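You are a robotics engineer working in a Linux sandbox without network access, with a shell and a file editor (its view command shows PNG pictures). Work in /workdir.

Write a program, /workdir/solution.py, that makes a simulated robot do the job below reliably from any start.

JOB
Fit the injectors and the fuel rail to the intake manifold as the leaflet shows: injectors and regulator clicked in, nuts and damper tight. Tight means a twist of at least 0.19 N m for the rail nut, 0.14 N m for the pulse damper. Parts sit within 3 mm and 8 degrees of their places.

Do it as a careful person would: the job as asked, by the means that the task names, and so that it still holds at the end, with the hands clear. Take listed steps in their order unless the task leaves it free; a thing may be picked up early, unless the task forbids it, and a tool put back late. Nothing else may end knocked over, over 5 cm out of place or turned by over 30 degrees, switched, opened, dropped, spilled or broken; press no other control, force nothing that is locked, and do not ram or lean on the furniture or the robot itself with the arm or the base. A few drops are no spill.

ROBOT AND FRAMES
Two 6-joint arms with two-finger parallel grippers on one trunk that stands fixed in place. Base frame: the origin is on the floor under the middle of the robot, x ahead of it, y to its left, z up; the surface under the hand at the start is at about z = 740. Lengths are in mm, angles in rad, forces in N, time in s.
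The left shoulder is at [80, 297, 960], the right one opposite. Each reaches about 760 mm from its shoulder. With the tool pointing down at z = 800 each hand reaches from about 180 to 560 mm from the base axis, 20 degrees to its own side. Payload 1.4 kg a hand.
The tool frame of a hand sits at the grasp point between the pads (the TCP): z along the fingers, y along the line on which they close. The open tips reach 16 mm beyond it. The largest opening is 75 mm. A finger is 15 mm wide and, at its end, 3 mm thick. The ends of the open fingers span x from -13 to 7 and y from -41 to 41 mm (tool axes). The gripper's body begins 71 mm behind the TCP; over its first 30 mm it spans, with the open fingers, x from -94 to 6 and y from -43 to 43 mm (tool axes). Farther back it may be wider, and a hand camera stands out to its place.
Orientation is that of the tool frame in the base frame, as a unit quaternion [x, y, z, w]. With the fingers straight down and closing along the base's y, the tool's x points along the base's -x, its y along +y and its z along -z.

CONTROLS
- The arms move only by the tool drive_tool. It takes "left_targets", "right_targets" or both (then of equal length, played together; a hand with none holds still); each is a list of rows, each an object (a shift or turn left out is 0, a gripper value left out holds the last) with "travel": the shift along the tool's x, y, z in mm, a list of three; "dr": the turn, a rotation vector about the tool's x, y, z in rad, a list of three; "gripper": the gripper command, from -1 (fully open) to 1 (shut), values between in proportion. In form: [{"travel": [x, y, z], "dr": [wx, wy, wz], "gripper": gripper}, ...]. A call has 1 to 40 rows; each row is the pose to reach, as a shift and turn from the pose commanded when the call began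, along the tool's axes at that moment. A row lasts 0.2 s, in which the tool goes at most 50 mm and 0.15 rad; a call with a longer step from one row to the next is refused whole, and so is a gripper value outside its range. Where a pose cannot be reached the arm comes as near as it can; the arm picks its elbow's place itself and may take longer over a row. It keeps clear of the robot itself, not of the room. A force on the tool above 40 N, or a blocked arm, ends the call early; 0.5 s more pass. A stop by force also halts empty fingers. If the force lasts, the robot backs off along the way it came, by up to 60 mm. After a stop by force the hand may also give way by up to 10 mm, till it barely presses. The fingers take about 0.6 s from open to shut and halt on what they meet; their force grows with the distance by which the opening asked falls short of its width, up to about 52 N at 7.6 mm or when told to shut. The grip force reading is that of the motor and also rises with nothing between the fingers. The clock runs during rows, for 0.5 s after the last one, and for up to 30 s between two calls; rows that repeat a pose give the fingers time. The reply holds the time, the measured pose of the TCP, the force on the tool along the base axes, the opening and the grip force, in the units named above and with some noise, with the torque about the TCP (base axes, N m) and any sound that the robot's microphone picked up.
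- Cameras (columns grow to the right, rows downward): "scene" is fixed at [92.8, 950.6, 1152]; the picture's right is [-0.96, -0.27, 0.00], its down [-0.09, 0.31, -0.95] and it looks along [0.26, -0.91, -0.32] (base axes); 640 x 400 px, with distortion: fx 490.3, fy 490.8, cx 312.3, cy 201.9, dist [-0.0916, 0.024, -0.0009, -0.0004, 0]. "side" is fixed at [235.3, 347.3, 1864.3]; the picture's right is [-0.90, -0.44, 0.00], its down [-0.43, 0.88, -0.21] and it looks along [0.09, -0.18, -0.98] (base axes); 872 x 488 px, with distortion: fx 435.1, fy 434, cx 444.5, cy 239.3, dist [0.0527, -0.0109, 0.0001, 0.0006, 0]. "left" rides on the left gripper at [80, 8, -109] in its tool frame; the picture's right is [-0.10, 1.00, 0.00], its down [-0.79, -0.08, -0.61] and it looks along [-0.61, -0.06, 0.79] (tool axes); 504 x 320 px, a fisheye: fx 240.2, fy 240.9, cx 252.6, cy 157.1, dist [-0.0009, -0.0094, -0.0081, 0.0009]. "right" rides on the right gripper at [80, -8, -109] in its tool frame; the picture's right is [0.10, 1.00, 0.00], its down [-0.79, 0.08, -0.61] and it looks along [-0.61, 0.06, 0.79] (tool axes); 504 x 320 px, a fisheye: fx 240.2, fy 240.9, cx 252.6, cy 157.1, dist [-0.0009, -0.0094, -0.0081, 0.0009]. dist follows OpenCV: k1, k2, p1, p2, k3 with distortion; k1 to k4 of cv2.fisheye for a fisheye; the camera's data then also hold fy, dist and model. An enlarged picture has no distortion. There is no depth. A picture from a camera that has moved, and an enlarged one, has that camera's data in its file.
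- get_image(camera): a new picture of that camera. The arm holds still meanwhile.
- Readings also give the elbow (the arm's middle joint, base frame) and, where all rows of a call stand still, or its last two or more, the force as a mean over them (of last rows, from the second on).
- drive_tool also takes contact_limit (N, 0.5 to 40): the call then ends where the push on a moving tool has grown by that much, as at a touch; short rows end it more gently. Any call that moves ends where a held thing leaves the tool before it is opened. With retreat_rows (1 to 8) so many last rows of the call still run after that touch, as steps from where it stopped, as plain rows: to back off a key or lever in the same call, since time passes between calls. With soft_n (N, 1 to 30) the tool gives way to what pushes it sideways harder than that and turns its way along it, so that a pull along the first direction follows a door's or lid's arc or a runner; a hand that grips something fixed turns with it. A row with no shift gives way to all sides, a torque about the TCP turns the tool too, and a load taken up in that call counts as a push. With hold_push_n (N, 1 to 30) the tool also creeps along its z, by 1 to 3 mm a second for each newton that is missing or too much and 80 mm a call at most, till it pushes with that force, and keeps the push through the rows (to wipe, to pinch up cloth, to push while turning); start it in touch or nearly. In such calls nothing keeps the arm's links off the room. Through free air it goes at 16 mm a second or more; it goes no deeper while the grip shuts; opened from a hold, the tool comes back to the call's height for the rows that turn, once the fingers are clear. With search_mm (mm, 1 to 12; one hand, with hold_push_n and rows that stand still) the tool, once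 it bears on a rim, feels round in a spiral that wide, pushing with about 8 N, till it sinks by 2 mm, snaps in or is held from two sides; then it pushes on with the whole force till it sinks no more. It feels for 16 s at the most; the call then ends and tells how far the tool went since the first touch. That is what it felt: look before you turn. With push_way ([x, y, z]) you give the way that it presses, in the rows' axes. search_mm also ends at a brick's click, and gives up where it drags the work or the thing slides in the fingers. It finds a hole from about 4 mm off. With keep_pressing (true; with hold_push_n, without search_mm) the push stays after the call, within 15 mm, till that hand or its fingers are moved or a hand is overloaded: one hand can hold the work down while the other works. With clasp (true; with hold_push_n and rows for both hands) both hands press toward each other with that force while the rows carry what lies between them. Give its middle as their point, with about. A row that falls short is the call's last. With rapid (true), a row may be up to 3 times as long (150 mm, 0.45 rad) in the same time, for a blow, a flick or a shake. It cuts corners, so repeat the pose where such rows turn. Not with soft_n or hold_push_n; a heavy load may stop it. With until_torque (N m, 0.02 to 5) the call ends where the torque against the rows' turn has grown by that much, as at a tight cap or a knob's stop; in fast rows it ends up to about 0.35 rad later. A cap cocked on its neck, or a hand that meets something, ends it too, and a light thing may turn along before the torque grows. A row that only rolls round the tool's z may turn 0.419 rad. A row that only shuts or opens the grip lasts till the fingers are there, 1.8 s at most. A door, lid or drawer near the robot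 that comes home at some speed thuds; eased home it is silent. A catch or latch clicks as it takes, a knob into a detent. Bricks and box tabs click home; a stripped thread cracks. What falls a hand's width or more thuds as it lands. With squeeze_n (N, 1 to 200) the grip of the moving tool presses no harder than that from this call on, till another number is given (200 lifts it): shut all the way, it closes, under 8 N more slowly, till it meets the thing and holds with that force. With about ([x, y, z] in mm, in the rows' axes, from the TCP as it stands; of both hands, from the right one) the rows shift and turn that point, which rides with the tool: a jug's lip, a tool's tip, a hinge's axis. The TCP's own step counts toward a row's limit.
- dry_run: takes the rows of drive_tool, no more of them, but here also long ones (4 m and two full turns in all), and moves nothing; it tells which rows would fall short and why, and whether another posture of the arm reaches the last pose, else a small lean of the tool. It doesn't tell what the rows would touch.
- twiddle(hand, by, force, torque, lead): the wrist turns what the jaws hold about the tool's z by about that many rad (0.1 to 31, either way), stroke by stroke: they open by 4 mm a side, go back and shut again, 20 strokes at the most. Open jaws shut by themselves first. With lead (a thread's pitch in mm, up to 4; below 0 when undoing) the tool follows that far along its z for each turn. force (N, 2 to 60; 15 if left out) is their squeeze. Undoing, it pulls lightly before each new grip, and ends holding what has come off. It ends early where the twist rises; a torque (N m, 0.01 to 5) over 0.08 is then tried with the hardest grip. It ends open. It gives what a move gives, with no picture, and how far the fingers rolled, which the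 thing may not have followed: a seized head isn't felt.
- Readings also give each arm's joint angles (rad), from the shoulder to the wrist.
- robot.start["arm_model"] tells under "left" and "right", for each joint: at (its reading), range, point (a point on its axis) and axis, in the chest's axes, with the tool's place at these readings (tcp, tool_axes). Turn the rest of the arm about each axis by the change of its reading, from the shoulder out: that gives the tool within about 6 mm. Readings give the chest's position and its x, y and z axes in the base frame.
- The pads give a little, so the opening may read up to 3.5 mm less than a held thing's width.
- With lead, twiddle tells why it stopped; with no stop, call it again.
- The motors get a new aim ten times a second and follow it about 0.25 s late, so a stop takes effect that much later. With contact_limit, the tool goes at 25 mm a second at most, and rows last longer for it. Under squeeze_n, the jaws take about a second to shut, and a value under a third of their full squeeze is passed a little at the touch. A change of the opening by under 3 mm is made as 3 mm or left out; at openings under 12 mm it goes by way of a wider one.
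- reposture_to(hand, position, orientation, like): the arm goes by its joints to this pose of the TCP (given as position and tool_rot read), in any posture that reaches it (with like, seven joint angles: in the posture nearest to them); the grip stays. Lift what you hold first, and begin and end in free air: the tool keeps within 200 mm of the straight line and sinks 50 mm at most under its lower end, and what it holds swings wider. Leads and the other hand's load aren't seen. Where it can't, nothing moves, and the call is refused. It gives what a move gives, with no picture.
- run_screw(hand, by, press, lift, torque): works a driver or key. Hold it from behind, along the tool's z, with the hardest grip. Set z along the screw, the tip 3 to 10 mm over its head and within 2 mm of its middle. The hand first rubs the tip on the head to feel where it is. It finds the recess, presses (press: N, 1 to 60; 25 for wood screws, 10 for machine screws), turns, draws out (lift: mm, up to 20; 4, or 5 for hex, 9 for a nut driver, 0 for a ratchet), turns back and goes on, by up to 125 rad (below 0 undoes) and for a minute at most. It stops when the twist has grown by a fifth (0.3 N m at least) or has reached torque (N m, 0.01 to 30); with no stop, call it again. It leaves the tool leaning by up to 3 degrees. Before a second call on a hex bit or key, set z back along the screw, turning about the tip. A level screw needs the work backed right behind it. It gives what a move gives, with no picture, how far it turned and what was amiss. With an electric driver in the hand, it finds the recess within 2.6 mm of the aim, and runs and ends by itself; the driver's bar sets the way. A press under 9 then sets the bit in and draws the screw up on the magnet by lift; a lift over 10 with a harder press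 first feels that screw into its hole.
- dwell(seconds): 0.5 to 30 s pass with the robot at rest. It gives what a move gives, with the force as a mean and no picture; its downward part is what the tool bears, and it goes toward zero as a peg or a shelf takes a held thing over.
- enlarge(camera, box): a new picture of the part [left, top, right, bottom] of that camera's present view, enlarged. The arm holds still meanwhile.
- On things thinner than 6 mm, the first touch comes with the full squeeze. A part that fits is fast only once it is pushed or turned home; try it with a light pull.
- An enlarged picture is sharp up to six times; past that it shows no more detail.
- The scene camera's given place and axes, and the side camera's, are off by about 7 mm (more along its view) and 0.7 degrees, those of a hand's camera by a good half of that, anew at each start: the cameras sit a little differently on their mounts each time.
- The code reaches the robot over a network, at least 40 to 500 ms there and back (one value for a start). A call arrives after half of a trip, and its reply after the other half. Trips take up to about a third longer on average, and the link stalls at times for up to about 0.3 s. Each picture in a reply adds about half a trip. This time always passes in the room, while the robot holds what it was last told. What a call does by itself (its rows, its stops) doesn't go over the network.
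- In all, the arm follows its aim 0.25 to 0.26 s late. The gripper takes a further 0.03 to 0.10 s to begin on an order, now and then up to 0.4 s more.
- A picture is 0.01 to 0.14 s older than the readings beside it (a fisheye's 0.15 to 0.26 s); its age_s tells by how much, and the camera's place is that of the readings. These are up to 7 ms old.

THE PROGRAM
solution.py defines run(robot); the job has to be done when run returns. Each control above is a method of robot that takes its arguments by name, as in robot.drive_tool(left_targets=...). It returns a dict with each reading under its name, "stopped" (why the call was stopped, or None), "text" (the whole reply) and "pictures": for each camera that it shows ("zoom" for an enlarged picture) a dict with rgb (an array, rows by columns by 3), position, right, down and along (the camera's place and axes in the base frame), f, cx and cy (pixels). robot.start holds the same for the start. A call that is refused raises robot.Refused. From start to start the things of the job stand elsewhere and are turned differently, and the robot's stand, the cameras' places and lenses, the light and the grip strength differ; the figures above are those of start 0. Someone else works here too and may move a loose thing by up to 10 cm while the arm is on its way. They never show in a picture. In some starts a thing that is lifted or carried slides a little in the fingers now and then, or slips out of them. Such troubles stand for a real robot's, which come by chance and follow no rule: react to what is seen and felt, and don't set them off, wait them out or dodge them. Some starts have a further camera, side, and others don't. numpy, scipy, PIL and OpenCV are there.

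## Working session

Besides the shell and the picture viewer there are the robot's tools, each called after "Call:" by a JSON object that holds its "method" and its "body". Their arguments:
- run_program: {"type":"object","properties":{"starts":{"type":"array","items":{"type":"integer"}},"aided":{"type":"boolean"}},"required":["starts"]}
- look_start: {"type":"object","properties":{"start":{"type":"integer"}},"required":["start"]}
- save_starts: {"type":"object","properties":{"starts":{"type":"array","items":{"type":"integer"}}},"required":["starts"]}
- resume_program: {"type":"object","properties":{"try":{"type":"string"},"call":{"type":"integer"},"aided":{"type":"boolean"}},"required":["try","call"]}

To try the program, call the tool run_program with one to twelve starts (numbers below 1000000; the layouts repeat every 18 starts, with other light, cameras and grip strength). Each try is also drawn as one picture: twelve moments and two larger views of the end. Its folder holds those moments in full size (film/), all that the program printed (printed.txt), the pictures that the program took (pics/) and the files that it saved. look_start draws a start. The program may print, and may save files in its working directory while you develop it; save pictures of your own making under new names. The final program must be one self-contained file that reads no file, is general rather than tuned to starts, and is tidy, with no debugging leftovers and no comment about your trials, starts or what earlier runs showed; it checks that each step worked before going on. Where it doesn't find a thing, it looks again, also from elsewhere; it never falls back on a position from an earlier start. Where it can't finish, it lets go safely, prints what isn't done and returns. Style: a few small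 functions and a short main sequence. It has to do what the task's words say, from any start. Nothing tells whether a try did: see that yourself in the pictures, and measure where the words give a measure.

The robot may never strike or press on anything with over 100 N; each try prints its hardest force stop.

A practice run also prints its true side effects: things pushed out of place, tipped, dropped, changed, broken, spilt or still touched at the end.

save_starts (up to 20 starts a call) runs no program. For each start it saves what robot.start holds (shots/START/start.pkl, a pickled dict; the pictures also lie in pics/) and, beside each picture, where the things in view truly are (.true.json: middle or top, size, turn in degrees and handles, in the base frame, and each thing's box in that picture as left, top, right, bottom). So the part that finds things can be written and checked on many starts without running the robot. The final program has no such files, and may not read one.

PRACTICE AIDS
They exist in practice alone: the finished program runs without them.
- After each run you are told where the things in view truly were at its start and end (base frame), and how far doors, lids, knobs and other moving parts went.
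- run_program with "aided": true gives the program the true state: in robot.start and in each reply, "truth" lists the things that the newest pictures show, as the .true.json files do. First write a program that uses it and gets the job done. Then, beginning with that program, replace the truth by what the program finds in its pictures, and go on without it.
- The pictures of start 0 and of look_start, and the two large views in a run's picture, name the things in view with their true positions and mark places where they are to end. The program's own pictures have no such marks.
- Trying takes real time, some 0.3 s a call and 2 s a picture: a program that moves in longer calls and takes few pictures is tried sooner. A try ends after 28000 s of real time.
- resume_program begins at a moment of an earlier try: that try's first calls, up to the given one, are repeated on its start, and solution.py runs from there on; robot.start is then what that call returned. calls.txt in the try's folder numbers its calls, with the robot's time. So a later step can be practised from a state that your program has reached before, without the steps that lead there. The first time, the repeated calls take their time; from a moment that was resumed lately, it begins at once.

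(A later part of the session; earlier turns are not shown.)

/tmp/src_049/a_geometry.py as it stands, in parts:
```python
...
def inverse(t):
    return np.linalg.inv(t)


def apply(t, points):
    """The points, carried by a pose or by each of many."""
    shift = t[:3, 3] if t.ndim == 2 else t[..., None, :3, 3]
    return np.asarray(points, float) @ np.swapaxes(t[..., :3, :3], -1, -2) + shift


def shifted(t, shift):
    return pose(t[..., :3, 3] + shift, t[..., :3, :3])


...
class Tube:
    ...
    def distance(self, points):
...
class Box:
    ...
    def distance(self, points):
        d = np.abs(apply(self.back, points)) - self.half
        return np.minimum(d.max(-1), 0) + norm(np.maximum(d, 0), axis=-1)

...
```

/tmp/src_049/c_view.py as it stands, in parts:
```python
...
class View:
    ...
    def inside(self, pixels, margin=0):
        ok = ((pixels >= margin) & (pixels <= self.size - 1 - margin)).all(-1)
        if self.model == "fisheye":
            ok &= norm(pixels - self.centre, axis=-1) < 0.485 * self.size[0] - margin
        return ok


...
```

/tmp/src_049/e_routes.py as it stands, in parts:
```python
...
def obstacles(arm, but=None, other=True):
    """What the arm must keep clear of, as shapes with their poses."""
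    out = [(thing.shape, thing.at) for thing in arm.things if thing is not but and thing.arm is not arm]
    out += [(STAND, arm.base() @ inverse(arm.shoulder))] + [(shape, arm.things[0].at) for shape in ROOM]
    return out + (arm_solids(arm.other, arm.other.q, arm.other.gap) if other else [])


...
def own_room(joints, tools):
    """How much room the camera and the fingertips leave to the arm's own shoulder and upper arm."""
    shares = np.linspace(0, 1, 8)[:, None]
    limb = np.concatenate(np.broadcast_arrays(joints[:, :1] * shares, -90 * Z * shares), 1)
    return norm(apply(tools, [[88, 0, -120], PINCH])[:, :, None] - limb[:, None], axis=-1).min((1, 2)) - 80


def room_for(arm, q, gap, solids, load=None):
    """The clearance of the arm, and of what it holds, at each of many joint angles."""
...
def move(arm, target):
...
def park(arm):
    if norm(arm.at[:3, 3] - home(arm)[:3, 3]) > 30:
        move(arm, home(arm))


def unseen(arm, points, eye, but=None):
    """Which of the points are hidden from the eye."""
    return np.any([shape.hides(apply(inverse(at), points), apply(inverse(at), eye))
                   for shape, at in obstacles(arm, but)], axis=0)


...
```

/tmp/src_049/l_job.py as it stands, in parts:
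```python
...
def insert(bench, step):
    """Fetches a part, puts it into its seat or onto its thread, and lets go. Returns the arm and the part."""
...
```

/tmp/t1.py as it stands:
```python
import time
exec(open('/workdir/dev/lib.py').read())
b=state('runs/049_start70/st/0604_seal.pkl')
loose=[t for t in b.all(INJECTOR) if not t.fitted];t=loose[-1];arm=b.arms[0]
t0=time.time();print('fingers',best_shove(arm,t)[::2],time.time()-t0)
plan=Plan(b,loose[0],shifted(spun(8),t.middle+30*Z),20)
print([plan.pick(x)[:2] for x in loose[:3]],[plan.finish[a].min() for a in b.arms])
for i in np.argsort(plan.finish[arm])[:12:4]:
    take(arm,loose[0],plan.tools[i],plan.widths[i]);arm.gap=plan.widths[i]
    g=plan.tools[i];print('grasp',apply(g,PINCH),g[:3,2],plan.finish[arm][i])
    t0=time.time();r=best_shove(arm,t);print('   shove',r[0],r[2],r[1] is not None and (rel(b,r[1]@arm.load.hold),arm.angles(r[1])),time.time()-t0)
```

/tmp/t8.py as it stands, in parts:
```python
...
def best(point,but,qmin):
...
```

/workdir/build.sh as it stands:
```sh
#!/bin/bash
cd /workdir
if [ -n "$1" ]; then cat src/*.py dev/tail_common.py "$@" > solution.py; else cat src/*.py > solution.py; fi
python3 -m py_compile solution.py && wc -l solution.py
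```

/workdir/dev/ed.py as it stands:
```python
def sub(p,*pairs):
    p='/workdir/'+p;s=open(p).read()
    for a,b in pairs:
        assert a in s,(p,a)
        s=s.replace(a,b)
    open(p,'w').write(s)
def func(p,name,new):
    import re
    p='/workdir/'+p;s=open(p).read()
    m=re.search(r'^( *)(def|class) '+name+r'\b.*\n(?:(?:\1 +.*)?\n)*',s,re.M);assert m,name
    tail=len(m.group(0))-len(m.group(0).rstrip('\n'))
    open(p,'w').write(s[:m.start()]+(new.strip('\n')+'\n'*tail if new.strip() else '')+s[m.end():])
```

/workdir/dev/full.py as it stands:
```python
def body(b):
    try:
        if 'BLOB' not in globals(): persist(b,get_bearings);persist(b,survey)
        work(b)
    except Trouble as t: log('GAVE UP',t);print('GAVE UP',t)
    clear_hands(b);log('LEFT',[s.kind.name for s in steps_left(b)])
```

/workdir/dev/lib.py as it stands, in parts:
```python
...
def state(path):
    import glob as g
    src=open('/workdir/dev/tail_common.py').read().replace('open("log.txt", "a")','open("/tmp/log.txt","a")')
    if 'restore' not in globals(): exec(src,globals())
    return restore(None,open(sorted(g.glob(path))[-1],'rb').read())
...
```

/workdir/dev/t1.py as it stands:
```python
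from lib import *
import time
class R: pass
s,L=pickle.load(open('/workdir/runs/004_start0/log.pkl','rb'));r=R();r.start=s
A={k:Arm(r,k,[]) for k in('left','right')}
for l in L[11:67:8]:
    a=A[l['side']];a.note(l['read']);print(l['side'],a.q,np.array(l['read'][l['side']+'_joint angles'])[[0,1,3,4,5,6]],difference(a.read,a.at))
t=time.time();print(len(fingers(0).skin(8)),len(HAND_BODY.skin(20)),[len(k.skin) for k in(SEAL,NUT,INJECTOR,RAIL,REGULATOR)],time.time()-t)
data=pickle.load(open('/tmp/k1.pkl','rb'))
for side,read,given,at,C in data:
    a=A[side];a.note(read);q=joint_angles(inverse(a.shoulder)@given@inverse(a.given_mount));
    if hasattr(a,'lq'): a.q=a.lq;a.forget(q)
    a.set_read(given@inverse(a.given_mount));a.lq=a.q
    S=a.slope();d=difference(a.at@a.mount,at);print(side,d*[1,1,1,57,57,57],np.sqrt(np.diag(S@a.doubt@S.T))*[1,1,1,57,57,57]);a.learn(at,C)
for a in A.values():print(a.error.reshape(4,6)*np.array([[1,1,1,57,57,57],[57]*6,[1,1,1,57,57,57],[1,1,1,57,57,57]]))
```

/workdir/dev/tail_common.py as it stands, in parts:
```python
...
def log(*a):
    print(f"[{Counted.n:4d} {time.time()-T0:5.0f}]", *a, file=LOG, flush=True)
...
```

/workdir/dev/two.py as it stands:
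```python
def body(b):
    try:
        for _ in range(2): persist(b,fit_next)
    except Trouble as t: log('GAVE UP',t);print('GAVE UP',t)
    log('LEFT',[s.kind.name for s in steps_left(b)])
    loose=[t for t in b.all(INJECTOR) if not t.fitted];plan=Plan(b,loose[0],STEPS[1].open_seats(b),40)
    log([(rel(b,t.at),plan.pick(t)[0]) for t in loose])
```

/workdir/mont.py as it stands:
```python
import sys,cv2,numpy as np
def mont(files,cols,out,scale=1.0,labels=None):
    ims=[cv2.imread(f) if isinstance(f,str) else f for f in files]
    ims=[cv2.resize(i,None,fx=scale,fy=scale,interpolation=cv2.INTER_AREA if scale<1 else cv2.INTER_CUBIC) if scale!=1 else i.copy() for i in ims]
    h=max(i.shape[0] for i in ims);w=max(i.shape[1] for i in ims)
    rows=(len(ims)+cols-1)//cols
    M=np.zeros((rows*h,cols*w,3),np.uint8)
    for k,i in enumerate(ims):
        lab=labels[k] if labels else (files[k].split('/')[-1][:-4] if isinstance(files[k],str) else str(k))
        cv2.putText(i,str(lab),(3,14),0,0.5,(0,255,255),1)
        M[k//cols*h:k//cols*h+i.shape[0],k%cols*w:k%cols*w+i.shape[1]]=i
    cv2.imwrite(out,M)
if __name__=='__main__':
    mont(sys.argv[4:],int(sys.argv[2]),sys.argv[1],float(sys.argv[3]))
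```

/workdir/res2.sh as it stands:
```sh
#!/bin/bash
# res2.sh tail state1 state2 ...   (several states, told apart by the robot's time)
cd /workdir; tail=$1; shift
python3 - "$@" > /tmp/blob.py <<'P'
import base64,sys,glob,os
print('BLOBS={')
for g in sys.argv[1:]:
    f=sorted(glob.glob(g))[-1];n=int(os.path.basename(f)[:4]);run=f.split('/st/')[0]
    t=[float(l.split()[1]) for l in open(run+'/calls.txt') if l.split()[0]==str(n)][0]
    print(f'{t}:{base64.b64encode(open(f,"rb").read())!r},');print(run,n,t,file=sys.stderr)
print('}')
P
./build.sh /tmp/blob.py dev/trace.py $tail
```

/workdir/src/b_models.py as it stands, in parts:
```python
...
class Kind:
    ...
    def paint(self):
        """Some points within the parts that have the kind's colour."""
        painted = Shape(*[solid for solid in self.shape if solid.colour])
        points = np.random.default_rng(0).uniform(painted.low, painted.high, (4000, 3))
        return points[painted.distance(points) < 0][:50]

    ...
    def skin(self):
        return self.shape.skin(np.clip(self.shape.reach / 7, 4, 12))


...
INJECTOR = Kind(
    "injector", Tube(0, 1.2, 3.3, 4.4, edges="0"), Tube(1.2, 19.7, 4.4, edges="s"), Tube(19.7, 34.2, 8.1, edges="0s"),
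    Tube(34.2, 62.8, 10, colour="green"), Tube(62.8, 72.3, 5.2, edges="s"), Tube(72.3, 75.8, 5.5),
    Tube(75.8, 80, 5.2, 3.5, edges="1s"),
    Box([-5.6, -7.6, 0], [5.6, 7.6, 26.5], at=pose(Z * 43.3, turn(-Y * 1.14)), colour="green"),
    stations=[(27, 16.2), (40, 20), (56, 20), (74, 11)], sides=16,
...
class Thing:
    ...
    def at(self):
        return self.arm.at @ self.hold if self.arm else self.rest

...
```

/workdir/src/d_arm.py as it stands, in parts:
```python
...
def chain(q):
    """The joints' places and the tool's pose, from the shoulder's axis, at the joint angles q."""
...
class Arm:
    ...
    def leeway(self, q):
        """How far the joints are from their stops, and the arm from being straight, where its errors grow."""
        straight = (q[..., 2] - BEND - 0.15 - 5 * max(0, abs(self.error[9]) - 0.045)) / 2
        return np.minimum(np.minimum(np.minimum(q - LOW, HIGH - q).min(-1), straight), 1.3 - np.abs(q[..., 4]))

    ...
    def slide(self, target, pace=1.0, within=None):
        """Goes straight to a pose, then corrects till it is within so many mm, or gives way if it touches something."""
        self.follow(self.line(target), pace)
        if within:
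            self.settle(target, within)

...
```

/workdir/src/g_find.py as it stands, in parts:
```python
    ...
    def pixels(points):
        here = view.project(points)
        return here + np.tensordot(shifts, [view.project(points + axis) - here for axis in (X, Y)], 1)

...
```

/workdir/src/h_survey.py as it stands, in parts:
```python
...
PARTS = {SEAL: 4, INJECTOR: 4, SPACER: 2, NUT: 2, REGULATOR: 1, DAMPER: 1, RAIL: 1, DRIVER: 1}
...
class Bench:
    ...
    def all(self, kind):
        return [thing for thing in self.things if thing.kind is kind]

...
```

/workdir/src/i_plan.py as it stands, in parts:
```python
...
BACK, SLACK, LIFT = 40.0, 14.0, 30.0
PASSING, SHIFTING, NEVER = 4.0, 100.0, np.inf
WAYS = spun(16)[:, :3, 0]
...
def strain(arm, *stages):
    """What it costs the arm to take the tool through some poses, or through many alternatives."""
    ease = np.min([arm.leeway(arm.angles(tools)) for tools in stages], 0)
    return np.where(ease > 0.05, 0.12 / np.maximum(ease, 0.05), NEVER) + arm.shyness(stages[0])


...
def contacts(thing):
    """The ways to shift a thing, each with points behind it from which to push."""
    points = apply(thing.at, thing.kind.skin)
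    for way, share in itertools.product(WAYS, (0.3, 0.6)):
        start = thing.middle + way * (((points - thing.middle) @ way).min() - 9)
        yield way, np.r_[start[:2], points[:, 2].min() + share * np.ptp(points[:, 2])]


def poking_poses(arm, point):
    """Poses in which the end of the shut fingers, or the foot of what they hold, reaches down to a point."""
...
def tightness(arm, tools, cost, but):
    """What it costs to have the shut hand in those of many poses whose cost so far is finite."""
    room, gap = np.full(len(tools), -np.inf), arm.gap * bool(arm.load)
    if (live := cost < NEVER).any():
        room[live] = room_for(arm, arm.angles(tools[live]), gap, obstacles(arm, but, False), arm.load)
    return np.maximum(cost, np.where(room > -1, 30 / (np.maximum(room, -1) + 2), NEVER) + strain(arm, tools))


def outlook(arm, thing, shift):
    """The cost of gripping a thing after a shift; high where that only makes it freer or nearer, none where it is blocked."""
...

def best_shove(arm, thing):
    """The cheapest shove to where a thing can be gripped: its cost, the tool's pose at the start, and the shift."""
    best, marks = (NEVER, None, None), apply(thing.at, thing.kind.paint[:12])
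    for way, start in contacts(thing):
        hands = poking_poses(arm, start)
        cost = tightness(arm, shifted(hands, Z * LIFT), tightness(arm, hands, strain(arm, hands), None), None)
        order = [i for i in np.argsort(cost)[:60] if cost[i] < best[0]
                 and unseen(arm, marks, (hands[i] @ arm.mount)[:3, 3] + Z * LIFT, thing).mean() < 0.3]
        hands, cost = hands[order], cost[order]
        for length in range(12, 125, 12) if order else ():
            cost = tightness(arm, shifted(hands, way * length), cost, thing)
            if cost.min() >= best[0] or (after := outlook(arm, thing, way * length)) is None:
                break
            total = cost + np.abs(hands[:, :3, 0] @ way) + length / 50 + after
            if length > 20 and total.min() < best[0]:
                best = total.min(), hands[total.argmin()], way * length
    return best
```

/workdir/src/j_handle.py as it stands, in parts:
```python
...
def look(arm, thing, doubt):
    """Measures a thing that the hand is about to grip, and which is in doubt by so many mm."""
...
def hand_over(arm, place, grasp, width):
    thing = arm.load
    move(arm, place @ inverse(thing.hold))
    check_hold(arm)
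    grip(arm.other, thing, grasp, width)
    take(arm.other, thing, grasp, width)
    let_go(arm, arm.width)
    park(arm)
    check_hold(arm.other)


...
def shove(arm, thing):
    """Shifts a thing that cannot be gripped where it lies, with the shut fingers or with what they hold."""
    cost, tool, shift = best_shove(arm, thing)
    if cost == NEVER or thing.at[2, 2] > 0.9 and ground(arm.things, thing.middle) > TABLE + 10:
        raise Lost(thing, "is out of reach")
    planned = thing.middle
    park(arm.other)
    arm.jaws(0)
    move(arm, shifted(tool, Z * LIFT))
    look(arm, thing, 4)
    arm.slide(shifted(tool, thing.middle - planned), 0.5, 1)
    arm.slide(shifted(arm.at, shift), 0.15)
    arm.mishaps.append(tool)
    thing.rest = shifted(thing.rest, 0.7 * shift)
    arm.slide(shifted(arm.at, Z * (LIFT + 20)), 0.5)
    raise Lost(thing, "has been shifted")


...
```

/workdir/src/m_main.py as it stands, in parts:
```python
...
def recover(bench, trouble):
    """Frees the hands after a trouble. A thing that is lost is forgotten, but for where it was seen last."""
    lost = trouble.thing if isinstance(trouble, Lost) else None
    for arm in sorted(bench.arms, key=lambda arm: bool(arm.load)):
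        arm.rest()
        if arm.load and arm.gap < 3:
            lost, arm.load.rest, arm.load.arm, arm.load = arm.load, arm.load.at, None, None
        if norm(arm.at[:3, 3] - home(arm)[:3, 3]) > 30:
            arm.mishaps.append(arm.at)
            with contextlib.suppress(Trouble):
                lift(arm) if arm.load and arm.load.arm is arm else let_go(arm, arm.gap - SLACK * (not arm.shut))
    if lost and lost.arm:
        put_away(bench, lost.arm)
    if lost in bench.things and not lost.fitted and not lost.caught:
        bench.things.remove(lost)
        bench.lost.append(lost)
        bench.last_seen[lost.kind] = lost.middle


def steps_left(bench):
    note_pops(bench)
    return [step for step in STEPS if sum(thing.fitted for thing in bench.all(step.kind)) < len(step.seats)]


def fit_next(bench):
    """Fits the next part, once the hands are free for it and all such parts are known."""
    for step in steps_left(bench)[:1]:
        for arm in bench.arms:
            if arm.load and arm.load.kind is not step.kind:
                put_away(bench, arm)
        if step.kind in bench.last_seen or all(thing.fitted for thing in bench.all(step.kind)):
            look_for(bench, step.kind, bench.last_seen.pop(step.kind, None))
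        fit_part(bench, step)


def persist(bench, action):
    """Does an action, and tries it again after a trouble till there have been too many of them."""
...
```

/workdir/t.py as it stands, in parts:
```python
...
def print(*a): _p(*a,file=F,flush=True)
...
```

View /tmp/m.png

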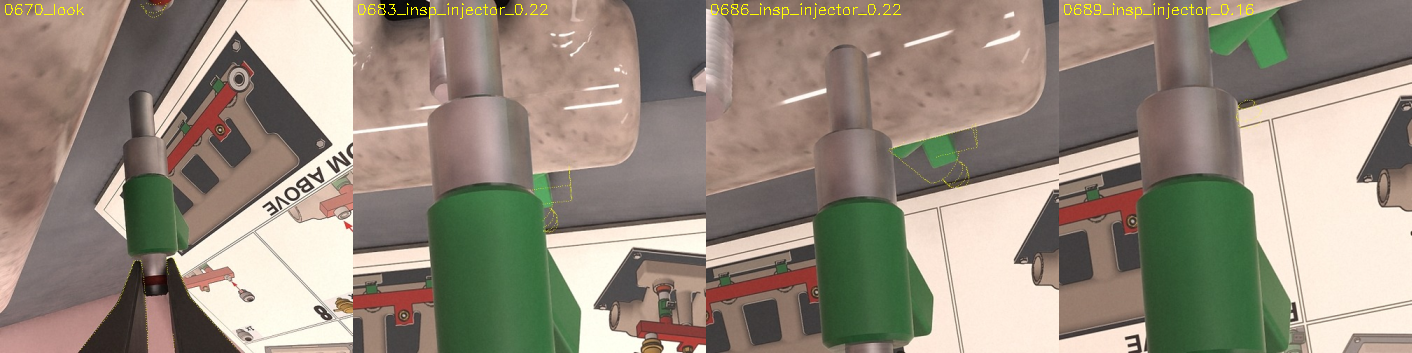

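```bash
cd /workdir && cat > /tmp/t5.py <<'E'
exec(open('/workdir/dev/lib.py').read())
for n in ('0885','0893','0899','0904','0909'):
    b=state(f'runs/057_start70/st/{n}_trouble.pkl')
    for a in b.arms: print(n,a.side,a.at[:3,3],a.at[:3,2],a.q,a.leeway(a.q),a.gap,room_for(a,a.q[None],a.gap,obstacles(a),a.load),own_room(*chain(a.q[None])),len(a.mishaps))
E
OMP_NUM_THREADS=1 python3 /tmp/t5.py; sed -n '286,300p' runs/057_start70/calls.txt | cut -c1-200; ls runs/057_start70; tail -22 runs/057_start70/calls.txt | cut -c1-160
```

```text
0885 left [ 276.41  391.12 1008.66] [ 0.1   0.04 -0.99] [ 0.4  -0.05  1.76  1.39 -0.01  0.02] 0.14915104107004096 9.6 [25.] [48.96] 1
0885 right [362.55 -74.04 856.85] [ 0.06  0.04 -1.  ] [ 0.65  0.58  1.55  0.99 -0.    0.03] 0.5501891260294678 30.7 [25.] [132.] 0
0893 left [ 376.98   73.69 1052.08] [ 0.4  -0.67 -0.63] [-0.29 -0.09  1.99  0.58  0.56 -1.33] 0.7264732970198449 9.6 [-9.02] [206.27] 1
0893 right [357.51 -76.25 895.7 ] [ 0.06  0.04 -1.  ] [0.65 0.53 1.47 1.12 0.   0.03] 0.41682345833252676 30.7 [20.25] [114.39] 1
0899 left [ 434.66   25.62 1075.6 ] [ 0.8  -0.42 -0.43] [-0.57 -0.08  2.    0.15 -0.07 -1.15] 0.7878432226705276 9.6 [1.88] [276.11] 3
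0899 right [353.83 -77.29 933.9 ] [ 0.06  0.04 -1.  ] [0.65 0.49 1.38 1.25 0.   0.03] 0.28249283088176913 30.7 [-8.79] [97.92] 2
0904 left [ 438.39   18.37 1118.46] [ 0.81 -0.45 -0.38] [-0.57 -0.08  1.88  0.22 -0.05 -1.18] 0.7280436988600725 9.6 [3.88] [283.28] 4
0904 right [347.88 -88.96 973.99] [ 0.04 -0.   -1.  ] [0.64 0.48 1.24 1.44 0.02 0.04] 0.09644236322986033 30.7 [-4.46] [71.8] 3
0909 left [ 437.84   16.49 1149.18] [ 0.81 -0.46 -0.38] [-0.57 -0.08  1.76  0.33 -0.04 -1.18] 0.6669777773132954 9.6 [3.2] [282.47] 5
0909 right [ 348.74  -84.77 1004.74] [ 0.05  0.02 -1.  ] [0.65 0.49 1.1  1.54 0.01 0.04] -0.008396796620546487 30.7 [-3.54] [53.74] 4
286 463.9 s dwell
287 464.1 s enlarge
288 467.8 s drive_tool
289 470.4 s drive_tool
290 471.6 s dwell
291 471.8 s enlarge
292 473.2 s drive_tool
293 474.1 s drive_tool
294 475.1 s drive_tool
295 475.9 s drive_tool
296 477.1 s dwell
297 477.3 s enlarge
298 478.5 s drive_tool
299 479.5 s drive_tool
300 481.4 s drive_tool
calls.txt
film
film.png
log.txt
ov
pics
printed.txt
solution.py
st
898 1347.5 s drive_tool
899 1350.9 s drive_tool
900 1352.1 s dwell
901 1353.0 s drive_tool
902 1354.3 s drive_tool
903 1355.5 s dwell
904 1356.8 s drive_tool
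905 1360.2 s dwell
906 1361.1 s drive_tool
907 1362.2 s drive_tool
908 1363.4 s dwell
909 1364.8 s drive_tool
910 1368.4 s dwell
911 1369.4 s drive_tool
912 1370.3 s drive_tool
913 1371.6 s dwell
914 1372.7 s drive_tool
915 1376.5 s dwell
916 1377.3 s drive_tool
917 1378.2 s drive_tool
918 1379.5 s dwell
919 1380.4 s drive_tool
```

```bash
cd /workdir && cat > /tmp/e1.py <<'E'
import sys; sys.path.insert(0,'dev')
from ed import *
sub('src/i_plan.py',('''        cost = tightness(arm, shifted(hands, Z * LIFT), tightness(arm, hands, strain(arm, hands), None), None)
        order = [i for i in np.argsort(cost)[:60] if cost[i] < best[0]
                 and unseen(arm, marks, (hands[i] @ arm.mount)[:3, 3] + Z * LIFT, thing).mean() < 0.3]
''','''        eyes = shifted(hands, Z * LIFT) @ arm.mount
        cost = np.where(arm.whole.inside(arm.whole.pixels(apply(inverse(eyes), marks)), 20).all(1), strain(arm, hands), NEVER)
        cost = tightness(arm, shifted(hands, Z * LIFT), tightness(arm, hands, cost, None), None)
        order = [i for i in np.argsort(cost)[:60] if cost[i] < best[0] and unseen(arm, marks, eyes[i, :3, 3], thing).mean() < 0.3]
'''),("apply(thing.at, thing.kind.paint[:12])","apply(thing.at, thing.kind.skin[::len(thing.kind.skin) // 16])"))
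sub('src/j_handle.py',('''    thing = arm.load
    move(arm, place @ inverse(thing.hold))
''','''    thing = arm.load
    park(arm.other)
    move(arm, place @ inverse(thing.hold))
'''))
sub('src/m_main.py',('''        if step.kind in bench.last_seen or all(thing.fitted for thing in bench.all(step.kind)):
''','''        missing = step.kind in bench.last_seen or all(thing.fitted for thing in bench.all(step.kind))
        if missing and not any(arm.load for arm in bench.arms):
'''),('''    if lost and lost.arm:
''','''    for arm in bench.arms * 2:
        with contextlib.suppress(Trouble):
            park(arm)
    if lost and lost.arm:
'''))
E
python3 /tmp/e1.py && sed -i 's/\[:12:4\]/[:12:8]/' /tmp/t1.py && OMP_NUM_THREADS=1 python3 /tmp/t1.py; python3 - <<'E'
exec(open('/workdir/dev/lib.py').read())
print({k.name:len(k.skin) for k in PARTS})
E
```

```text
fingers (inf, None) 6.36401104927063
[(np.float64(15.656722508781447), <__main__.Arm object at 0x7f887d07cd70>), (np.float64(21.539623971560882), <__main__.Arm object at 0x7f887d07cd70>), (np.float64(15.64924088807722), <__main__.Arm object at 0x7f887d07cd70>)] [np.float64(4.537897730527515), np.float64(inf)]
grasp [ 0.  0. 74.] [-0.72 -0.3  -0.62] 4.537897730527515
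   shove 12.48893873543885 [  0. 120.   0.] ('[173.   64.9  12.7] z[-0.32  0.57  0.75] x[-0.68 -0.7   0.24]', array([-0.19,  1.19,  0.71,  0.81, -0.37, -1.6 ])) 4.462321043014526
grasp [ 0.  0. 56.] [-0.72  0.3  -0.62] 5.151355165581675
   shove inf None False 6.966275215148926
{'seal': 160, 'injector': 195, 'spacer': 232, 'nut': 76, 'regulator': 284, 'damper': 297, 'rail': 333, 'nut driver': 219}
```

```bash
cd /workdir && cat > /tmp/e1.py <<'E'
import sys; sys.path.insert(0,'dev')
from ed import *
func('src/i_plan.py','best_shove','''def best_shove(arm, thing):
    """The cheapest shove to where a thing can be gripped: its cost, the tool's pose at the start, and the shift."""
    best = NEVER, None, None
    for way, start in contacts(thing):
        hands = poking_poses(arm, start)
        cost = tightness(arm, shifted(hands, Z * LIFT), tightness(arm, hands, strain(arm, hands), None), None)
        hands, cost = hands[np.argsort(cost)[:100]], np.sort(cost)[:100]
        for length in range(12, 125, 12):
            cost = tightness(arm, shifted(hands, way * length), cost, thing)
            if cost.min() >= best[0] or (after := outlook(arm, thing, way * length)) is None:
                break
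            total = cost + np.abs(hands[:, :3, 0] @ way) + length / 50 + after
            if length > 20 and total.min() < best[0]:
                best = total.min(), hands[total.argmin()], way * length
    return best
''')
sub('src/i_plan.py',(".min() - 9)",".min() - 11)"))
sub('src/j_handle.py',('''    look(arm, thing, 4)
    arm.slide(shifted(tool, thing.middle - planned), 0.5, 1)
''','''    with contextlib.suppress(Lost):
        look(arm, thing, 4)
    arm.slide(shifted(tool, thing.middle - planned), 0.5, 1)
'''))
E
python3 /tmp/e1.py && OMP_NUM_THREADS=1 python3 /tmp/t1.py && ./res2.sh dev/two.py 'runs/049_start70/st/0604_seal.pkl'
```

```text
fingers (inf, None) 6.759402751922607
[(np.float64(15.656722508781447), <__main__.Arm object at 0x7f3592108d70>), (np.float64(21.539623971560882), <__main__.Arm object at 0x7f3592108d70>), (np.float64(15.64924088807722), <__main__.Arm object at 0x7f3592108d70>)] [np.float64(4.537897730527515), np.float64(inf)]
grasp [ 0.  0. 74.] [-0.72 -0.3  -0.62] 4.537897730527515
   shove 9.240612763500511 [18.37 44.35  0.  ] ('[156.1  73.3  12.7] z[0.13 0.28 0.95] x[-0.77  0.64 -0.08]', array([-0.07,  1.12,  0.92,  0.31,  0.38, -0.07])) 17.71700096130371
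grasp [ 0.  0. 56.] [-0.72  0.3  -0.62] 5.151355165581675
   shove 9.829777532182096 [18.37 44.35  0.  ] ('[156.1  73.3  12.7] z[0.03 0.19 0.98] x[-0.97  0.23 -0.02]', array([-0.06,  1.11,  1.06,  0.14,  0.56,  0.22])) 15.548111915588379
2522 solution.pyruns/049_start70 604 849.9
```

Call:
{"method": "resume_program", "body": {"try": "runs/049_start70", "call": 604, "aided": true}}

```text
start 70: the program ran to its end; ended at 1364 s after 334 calls; force stops 0; side effects: none; picture: runs/058_start70/film.png
truly, at the start (base frame, mm): injector seal middle [391.0, 428.0, 772.0], turned -87.0 degrees; injector seal middle [417.0, 397.0, 772.0], turned -87.0 degrees; injector seal middle [395.0, 364.0, 772.0], turned -87.0 degrees; injector seal middle [420.0, 334.0, 772.0], turned -87.0 degrees; rail spacer middle [403.0, -139.0, 783.0], turned -99.0 degrees; rail spacer middle [395.0, -188.0, 783.0], turned -99.0 degrees; fuel rail middle [393.0, 100.0, 777.0], turned -86.0 degrees; fuel injector middle [455.0, 252.0, 749.0], turned 161.0 degrees; fuel injector middle [697.0, 215.0, 750.0], turned 21.0 degrees; fuel injector middle [664.0, 382.0, 749.0], turned -83.0 degrees; fuel injector middle [648.0, 471.0, 749.0], turned 96.0 degrees; rail nut middle [462.0, -147.0, 771.0], turned -99.0 degrees; rail nut middle [455.0, -197.0, 771.0], turned -99.0 degrees; pressure regulator middle [534.0, -334.0, 758.0], turned -85.0 degrees; pulse damper middle [419.0, -235.0, 781.0], turned -99.0 degrees; yellow nut driver middle [533.0, -246.0, 808.0], turned -99.0 degrees
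truly, at the end (base frame, mm): injector seal middle [526.0, 144.0, 789.0], turned -143.0 degrees; injector seal middle [525.0, 56.0, 789.0], turned 80.0 degrees; injector seal middle [525.0, 232.0, 789.0], turned 67.0 degrees; injector seal middle [525.0, -33.0, 789.0], turned -72.0 degrees; rail spacer middle [403.0, -139.0, 783.0], turned -99.0 degrees; rail spacer middle [395.0, -188.0, 783.0], turned -99.0 degrees; fuel rail middle [393.0, 100.0, 777.0], turned -86.0 degrees; fuel injector middle [516.0, 232.0, 816.0], turned -90.0 degrees; fuel injector middle [737.0, 272.0, 749.0], turned 22.0 degrees; fuel injector middle [516.0, 56.0, 816.0], turned -89.0 degrees; fuel injector middle [648.0, 471.0, 749.0], turned 96.0 degrees; rail nut middle [462.0, -147.0, 771.0], turned -99.0 degrees; rail nut middle [455.0, -197.0, 771.0], turned -99.0 degrees; pressure regulator middle [534.0, -334.0, 758.0], turned -85.0 degrees; pulse damper middle [419.0, -235.0, 781.0], turned -99.0 degrees; rail rest middle [379.0, 99.0, 754.0], turned -86.0 degrees
Trouble: the injector has been shifted.
Trouble: the injector has been shifted.
```

```bash
cd /workdir && cut -c1-370 runs/058_start70/log.txt | grep -v "inspect.* 0\.[012]\|measure\|  look\|  hold\|push\|press" | head -70
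```

```text
[ 605    10] grip left injector h74 t2.10 [-129.9  129.9   10.3] z[ 0.38  0.93 -0.01] x[ 0.92 -0.38  0.07]
[ 622    17]     gripped l F [-0.3  0.5  0.4] gap 10.0 [-105.2  197.4   10.4]
[ 629    23] grip right injector h27 t2.70 [-166.6  -70.4  293.3] z[ 0.92  0.17 -0.35] x[ 0.38 -0.47  0.8 ]
[ 643    31]     gripped r F [ 0.3 -0.2 -1.2] gap 15.5 [-146.8  -61.2  281.8]
[ 651    38] grip left injector h74 t0.90 [-179.2 -100.1  294.5] z[0.35 0.92 0.18] x[-0.48  0.01  0.88]
[ 665    46]     gripped l F [ 0.5  0.1 -0.7] gap 9.6 [-151.1  -32.3  309.1]
[ 670    69] SHOVE [710.09 211.02 750.35] 9.905475542274282 [22.96 55.43  0.  ] with load
[ 680    82]     shoved l F [ 5.3 -0.9 -2.4] gap 9.6 load [170.9 127.4  52. ] z[0.13 0.12 0.98] x[-0.99  0.07  0.12]
[ 680    82] TROUBLE the injector has been shifted  <shove <shove <take_easiest <fetch <insert <fit_part <fit_next <persist
[ 684    85] recovered None
[ 687    89] grip right injector h27 t2.40 [-180.1  -98.4  295. ] z[0.35 0.92 0.2 ] x[-0.53  0.02  0.85]
[ 702    97]     gripped r F [-1.4 -2.2  0.2] gap 15.5 [-172.5  -70.4  298. ]
[ 710   103] grip left injector h74 t0.30 [-151.6 -135.8  291.3] z[-0.36  0.89  0.27] x[-0.27 -0.38  0.89]
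[ 727   111]     gripped l F [ 0.4  0.3 -0.1] gap 9.6 [-176.6  -70.1  312.6]
[ 759   139]    !! drive_tool None {} ['heard: snap']
[ 770   145]   seated True true [516.0, 232.0, 816.0] -90.0 0
[ 770   145] FITTED injector 1110s cpu 35s mem 235M
[ 770   145] LOOK_FOR injector [726.16 249.83 750.35]
[ 781   157] grip left injector h74 t0.90 [177.9 299.5  11.9] z[-0.99 -0.12 -0.  ] x[-0.12  0.99  0.11]
[ 796   163]     gripped l F [ 0.1 -0.6  0.3] gap 10.0 [100.8 290.8  10.4]
[ 802   169] grip right injector h27 t2.40 [-152.6 -120.2  207.7] z[-0.35  0.93 -0.1 ] x[ 0.92  0.32 -0.22]
[ 816   177]     gripped r F [-1.1 -0.9 -1. ] gap 15.5 [-165.8  -84.3  200.7]
[ 824   184] grip left injector h74 t0.90 [-215.9 -166.9  280.2] z[0.4  0.88 0.27] x[ 0.37  0.12 -0.92]
[ 835   190]     gripped l F [ 1.7 -1.2  0.8] gap 9.6 [-184.  -105.6  305. ]
[ 843   195] grip right injector h27 t2.40 [-216.9 -166.9  280.1] z[0.39 0.89 0.26] x[ 0.37  0.1  -0.92]
[ 854   202]     gripped r F [ 0.1 -0.2 -0.2] gap 15.5 [-211.4 -144.2  282.1]
[ 862   206] grip left injector h74 t0.90 [-216.7 -168.8  279.2] z[0.39 0.88 0.26] x[ 0.38  0.1  -0.92]
[ 875   213]     gripped l F [-1.4  0.   0.2] gap 9.6 [-181.4 -103.4  303.9]
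[ 880   236] SHOVE [724.57 239.62 750.24] 10.464415321659867 [22.96 55.43  0.  ] with load
[ 889   249]     shoved l F [-7.7  1.1  0. ] gap 9.6 load [198.  160.7  60.2] z[-0.27  0.36  0.89] x[-0.09  0.91 -0.4 ]
[ 889   249] TROUBLE the injector has been shifted  <shove <shove <take_easiest <fetch <insert <fit_part <fit_next <persist
[ 893   252] recovered None
[ 927   286]    !! drive_tool None {} ['heard: snap']
[ 938   293]   seated True true [516.0, 56.0, 816.0] -89.0 0
[ 938   293] FITTED injector 1363s cpu 71s mem 267M
[ 938   293] LEFT ['injector', 'spacer', 'rail', 'nut', 'regulator', 'damper']
[ 938   294] [('[ 86.1 359.1  11.9] z[1.  0.1 0. ] x[ 0.1  -0.99  0.08]', np.float64(10.0376548851359))]
```

```bash
cd /workdir && cat > /tmp/e1.py <<'E'
import sys; sys.path.insert(0,'dev')
from ed import *
func('src/i_plan.py','contacts','''def contacts(thing):
    """The ways to shift a thing, each with points behind it from which to push, and how far it is from there."""
    points, gaps = apply(thing.at, thing.kind.skin), np.arange(0, 100, 2.0)
    for way, share in itertools.product(WAYS, (0.3, 0.6)):
        start = thing.middle + way * (((points - thing.middle) @ way).min() - 11)
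        start[2] = points[:, 2].min() + share * np.ptp(points[:, 2])
        yield way, start, gaps[np.argmax(thing.shape.distance(apply(inverse(thing.at), start + np.outer(gaps, way))) < 4)]
''')
func('src/i_plan.py','best_shove','''def best_shove(arm, thing):
    """The cheapest shove to where a thing can be gripped: its cost, the tool's pose at the start, and its shift."""
    best = NEVER, None, None
    for way, start, gap in contacts(thing):
        hands, outlooks = poking_poses(arm, start), [NEVER] * 2
        cost = tightness(arm, shifted(hands, Z * LIFT), tightness(arm, hands, strain(arm, hands), None), None)
        hands, cost = hands[np.argsort(cost)[:100]], np.sort(cost)[:100]
        for length in range(12, 170, 12):
            cost = tightness(arm, shifted(hands, way * length), cost, thing)
            if cost.min() >= best[0] or (after := outlook(arm, thing, way * max(length - gap, 0))) is None:
                break
            outlooks.append(after)
            total = cost + np.abs(hands[:, :3, 0] @ way) + length / 100 + np.minimum(outlooks[-3:], after + 20).mean()
            if length > gap + 10 and total.min() < best[0]:
                best = total.min(), hands[total.argmin()], way * length
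    return best
''')
E
python3 /tmp/e1.py && OMP_NUM_THREADS=1 python3 /tmp/t1.py && cat > dev/two.py <<'E'
def body(b):
    try:
        while steps_left(b)[0].kind is INJECTOR: persist(b,fit_next)
    except Trouble as t: log('GAVE UP',t);print('GAVE UP',t)
    log('LEFT',[s.kind.name for s in steps_left(b)])
E
./res2.sh dev/two.py 'runs/049_start70/st/0604_seal.pkl'
```

```text
fingers (inf, None) 6.852049350738525
[(np.float64(15.656722508781447), <__main__.Arm object at 0x7fb5fe4bcd70>), (np.float64(21.539623971560882), <__main__.Arm object at 0x7fb5fe4bcd70>), (np.float64(15.64924088807722), <__main__.Arm object at 0x7fb5fe4bcd70>)] [np.float64(4.537897730527515), np.float64(inf)]
grasp [ 0.  0. 74.] [-0.72 -0.3  -0.62] 4.537897730527515
   shove 9.329157172684457 [  0. 168.   0.] ('[173.   62.9  12.7] z[-0.01  0.19  0.98] x[-0.66  0.74 -0.15]', array([-0.1 ,  1.08,  1.06,  0.1 ,  0.39,  0.08])) 19.549437046051025
grasp [ 0.  0. 56.] [-0.72  0.3  -0.62] 5.151355165581675
   shove 9.670361558885395 [  0. 168.   0.] ('[173.   62.9  12.7] z[-0.09 -0.13  0.99] x[-0.95  0.3  -0.05]', array([-0.18,  1.12,  1.  ,  0.21,  0.31,  0.46])) 17.77110767364502
2522 solution.pyruns/049_start70 604 849.9
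```

Call:
{"method": "resume_program", "body": {"try": "runs/049_start70", "call": 604, "aided": true}}

```text
start 70: the program ran to its end; ended at 1659 s after 533 calls; force stops 0; side effects: none; picture: runs/059_start70/film.png
truly, at the start (base frame, mm): injector seal middle [391.0, 428.0, 772.0], turned -87.0 degrees; injector seal middle [417.0, 397.0, 772.0], turned -87.0 degrees; injector seal middle [395.0, 364.0, 772.0], turned -87.0 degrees; injector seal middle [420.0, 334.0, 772.0], turned -87.0 degrees; rail spacer middle [403.0, -139.0, 783.0], turned -99.0 degrees; rail spacer middle [395.0, -188.0, 783.0], turned -99.0 degrees; fuel rail middle [393.0, 100.0, 777.0], turned -86.0 degrees; fuel injector middle [455.0, 252.0, 749.0], turned 161.0 degrees; fuel injector middle [697.0, 215.0, 750.0], turned 21.0 degrees; fuel injector middle [664.0, 382.0, 749.0], turned -83.0 degrees; fuel injector middle [648.0, 471.0, 749.0], turned 96.0 degrees; rail nut middle [462.0, -147.0, 771.0], turned -99.0 degrees; rail nut middle [455.0, -197.0, 771.0], turned -99.0 degrees; pressure regulator middle [534.0, -334.0, 758.0], turned -85.0 degrees; pulse damper middle [419.0, -235.0, 781.0], turned -99.0 degrees; yellow nut driver middle [533.0, -246.0, 808.0], turned -99.0 degrees
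truly, at the end (base frame, mm): injector seal middle [525.0, 144.0, 789.0], turned -143.0 degrees; injector seal middle [525.0, 56.0, 789.0], turned 81.0 degrees; injector seal middle [525.0, 232.0, 789.0], turned 67.0 degrees; injector seal middle [525.0, -32.0, 789.0], turned -73.0 degrees; rail spacer middle [403.0, -139.0, 783.0], turned -99.0 degrees; rail spacer middle [395.0, -188.0, 783.0], turned -99.0 degrees; fuel rail middle [393.0, 100.0, 777.0], turned -86.0 degrees; fuel injector middle [516.0, 232.0, 816.0], turned -90.0 degrees; fuel injector middle [516.0, 56.0, 816.0], turned -89.0 degrees; fuel injector middle [516.0, 144.0, 816.0], turned -89.0 degrees; fuel injector middle [516.0, -32.0, 816.0], turned -90.0 degrees; rail nut middle [462.0, -147.0, 771.0], turned -99.0 degrees; rail nut middle [455.0, -197.0, 771.0], turned -99.0 degrees; pressure regulator middle [534.0, -334.0, 758.0], turned -85.0 degrees; pulse damper middle [419.0, -235.0, 781.0], turned -99.0 degrees; rail rest middle [379.0, 99.0, 754.0], turned -86.0 degrees
Trouble: the injector has been shifted.
Trouble: the injector has been shifted.
```

```bash
cd /workdir && cut -c1-170 runs/059_start70/log.txt | grep -v "inspect.* 0\.[012]\|measure\|  look\|  hold\|push\|press\|gripped" | head -70
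```

```text
[ 605    11] grip left injector h74 t2.10 [-129.9  129.9   10.3] z[ 0.38  0.93 -0.01] x[ 0.92 -0.38  0.07]
[ 626    22] grip right injector h27 t2.70 [-167.5  -69.5  293.6] z[ 0.93  0.16 -0.34] x[ 0.37 -0.47  0.8 ]
[ 651    36] grip left injector h74 t0.90 [-179.8 -100.   295.1] z[0.35 0.92 0.17] x[-0.48  0.02  0.88]
[ 666    67] SHOVE [710.09 211.02 750.35] 15.960873495725963 [  0. 156.   0.] with load
[ 676    84]     shoved l F [ 0.6  0.7 -1. ] gap 9.6 load [171.3 223.5  57.3] z[0.04 0.16 0.99] x[-1.    0.08  0.03]
[ 676    84] TROUBLE the injector has been shifted  <shove <shove <take_easiest <fetch <insert <fit_part <fit_next <persist
[ 680    87] recovered None
[ 683    91] grip right injector h27 t2.40 [-183.3 -101.8  297.2] z[0.35 0.92 0.18] x[-0.51  0.02  0.86]
[ 709   106] grip left injector h74 t0.30 [-152.8 -136.6  292.2] z[-0.34  0.91  0.25] x[-0.25 -0.35  0.9 ]
[ 754   144]    !! drive_tool None {} ['heard: snap']
[ 765   150]   seated True true [516.0, 232.0, 816.0] -90.0 0
[ 765   150] FITTED injector 1109s cpu 36s mem 235M
[ 765   150] LOOK_FOR injector [710.09 320.22 750.35]
[ 777   162] grip left injector h74 t0.90 [177.9 299.5  11.9] z[-0.99 -0.12 -0.  ] x[-0.12  0.99  0.11]
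[ 797   174] grip right injector h27 t2.70 [-172.6 -155.1  340.8] z[ 0.23  0.96 -0.14] x[ 0.79 -0.11  0.6 ]
[ 823   193] grip left injector h74 t0.90 [-141.9 -121.1  305.3] z[0.24 0.94 0.26] x[ 0.78 -0.34  0.52]
[ 843   229] SHOVE [708.41 255.6  750.61] 8.44620640867192 [  0. 120.   0.] with load
[ 856   248]     shoved l F [-7.  -2.   0.3] gap 10.0 load [168.2 227.6  60.8] z[-0.24  0.03  0.97] x[-0.53 -0.84 -0.11]
[ 856   248] TROUBLE the injector has been shifted  <shove <shove <take_easiest <fetch <insert <fit_part <fit_next <persist
[ 860   251] recovered None
[ 863   255] grip right injector h27 t2.10 [-198.2 -169.1  241.3] z[0.36 0.9  0.24] x[ 0.7  -0.43  0.57]
[ 884   269] grip left injector h74 t0.30 [ -76.1 -170.   311.2] z[-0.25  0.92  0.3 ] x[ 0.44 -0.17  0.88]
[ 931   308]    !! drive_tool None {} ['heard: snap']
[ 942   315]   seated True true [516.0, 144.0, 816.0] -89.0 0
[ 942   315] FITTED injector 1386s cpu 75s mem 265M
[ 942   315] LOOK_FOR injector [708.41 339.6  750.61]
[ 954   326] grip left injector h27 t2.10 [ 86.1 359.1  11.9] z[1.  0.1 0. ] x[ 0.1  -0.99  0.08]
[ 977   338] grip right injector h74 t0.60 [-90.9 -18.2 272.9] z[ 0.1  -0.94  0.33] x[-0.78 -0.28 -0.57]
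[1030   387]    !! drive_tool None {} ['heard: snap']
[1041   394]   seated True true [516.0, -32.0, 816.0] -90.0 0
[1041   394] FITTED injector 1522s cpu 86s mem 265M
[1042   397] grip left injector h27 t2.25 [174.6 219.1  11. ] z[ 0.3  -0.95 -0.  ] x[-0.95 -0.3   0.04]
[1063   407] grip right injector h56 t0.60 [-212.9  -20.4  238.5] z[-0.47 -0.87 -0.12] x[-0.88  0.45  0.17]
[1126   462]    !! drive_tool None {} ['heard: snap']
[1137   469]   seated True true [516.0, 56.0, 816.0] -89.0 0
[1137   469] FITTED injector 1658s cpu 98s mem 265M
[1137   469] LEFT ['spacer', 'rail', 'nut', 'regulator', 'damper']
```

```bash
cd /workdir && cp -r src /tmp/src_059 && ./build.sh dev/trace.py dev/full.py
```

```text
2520 solution.py
```

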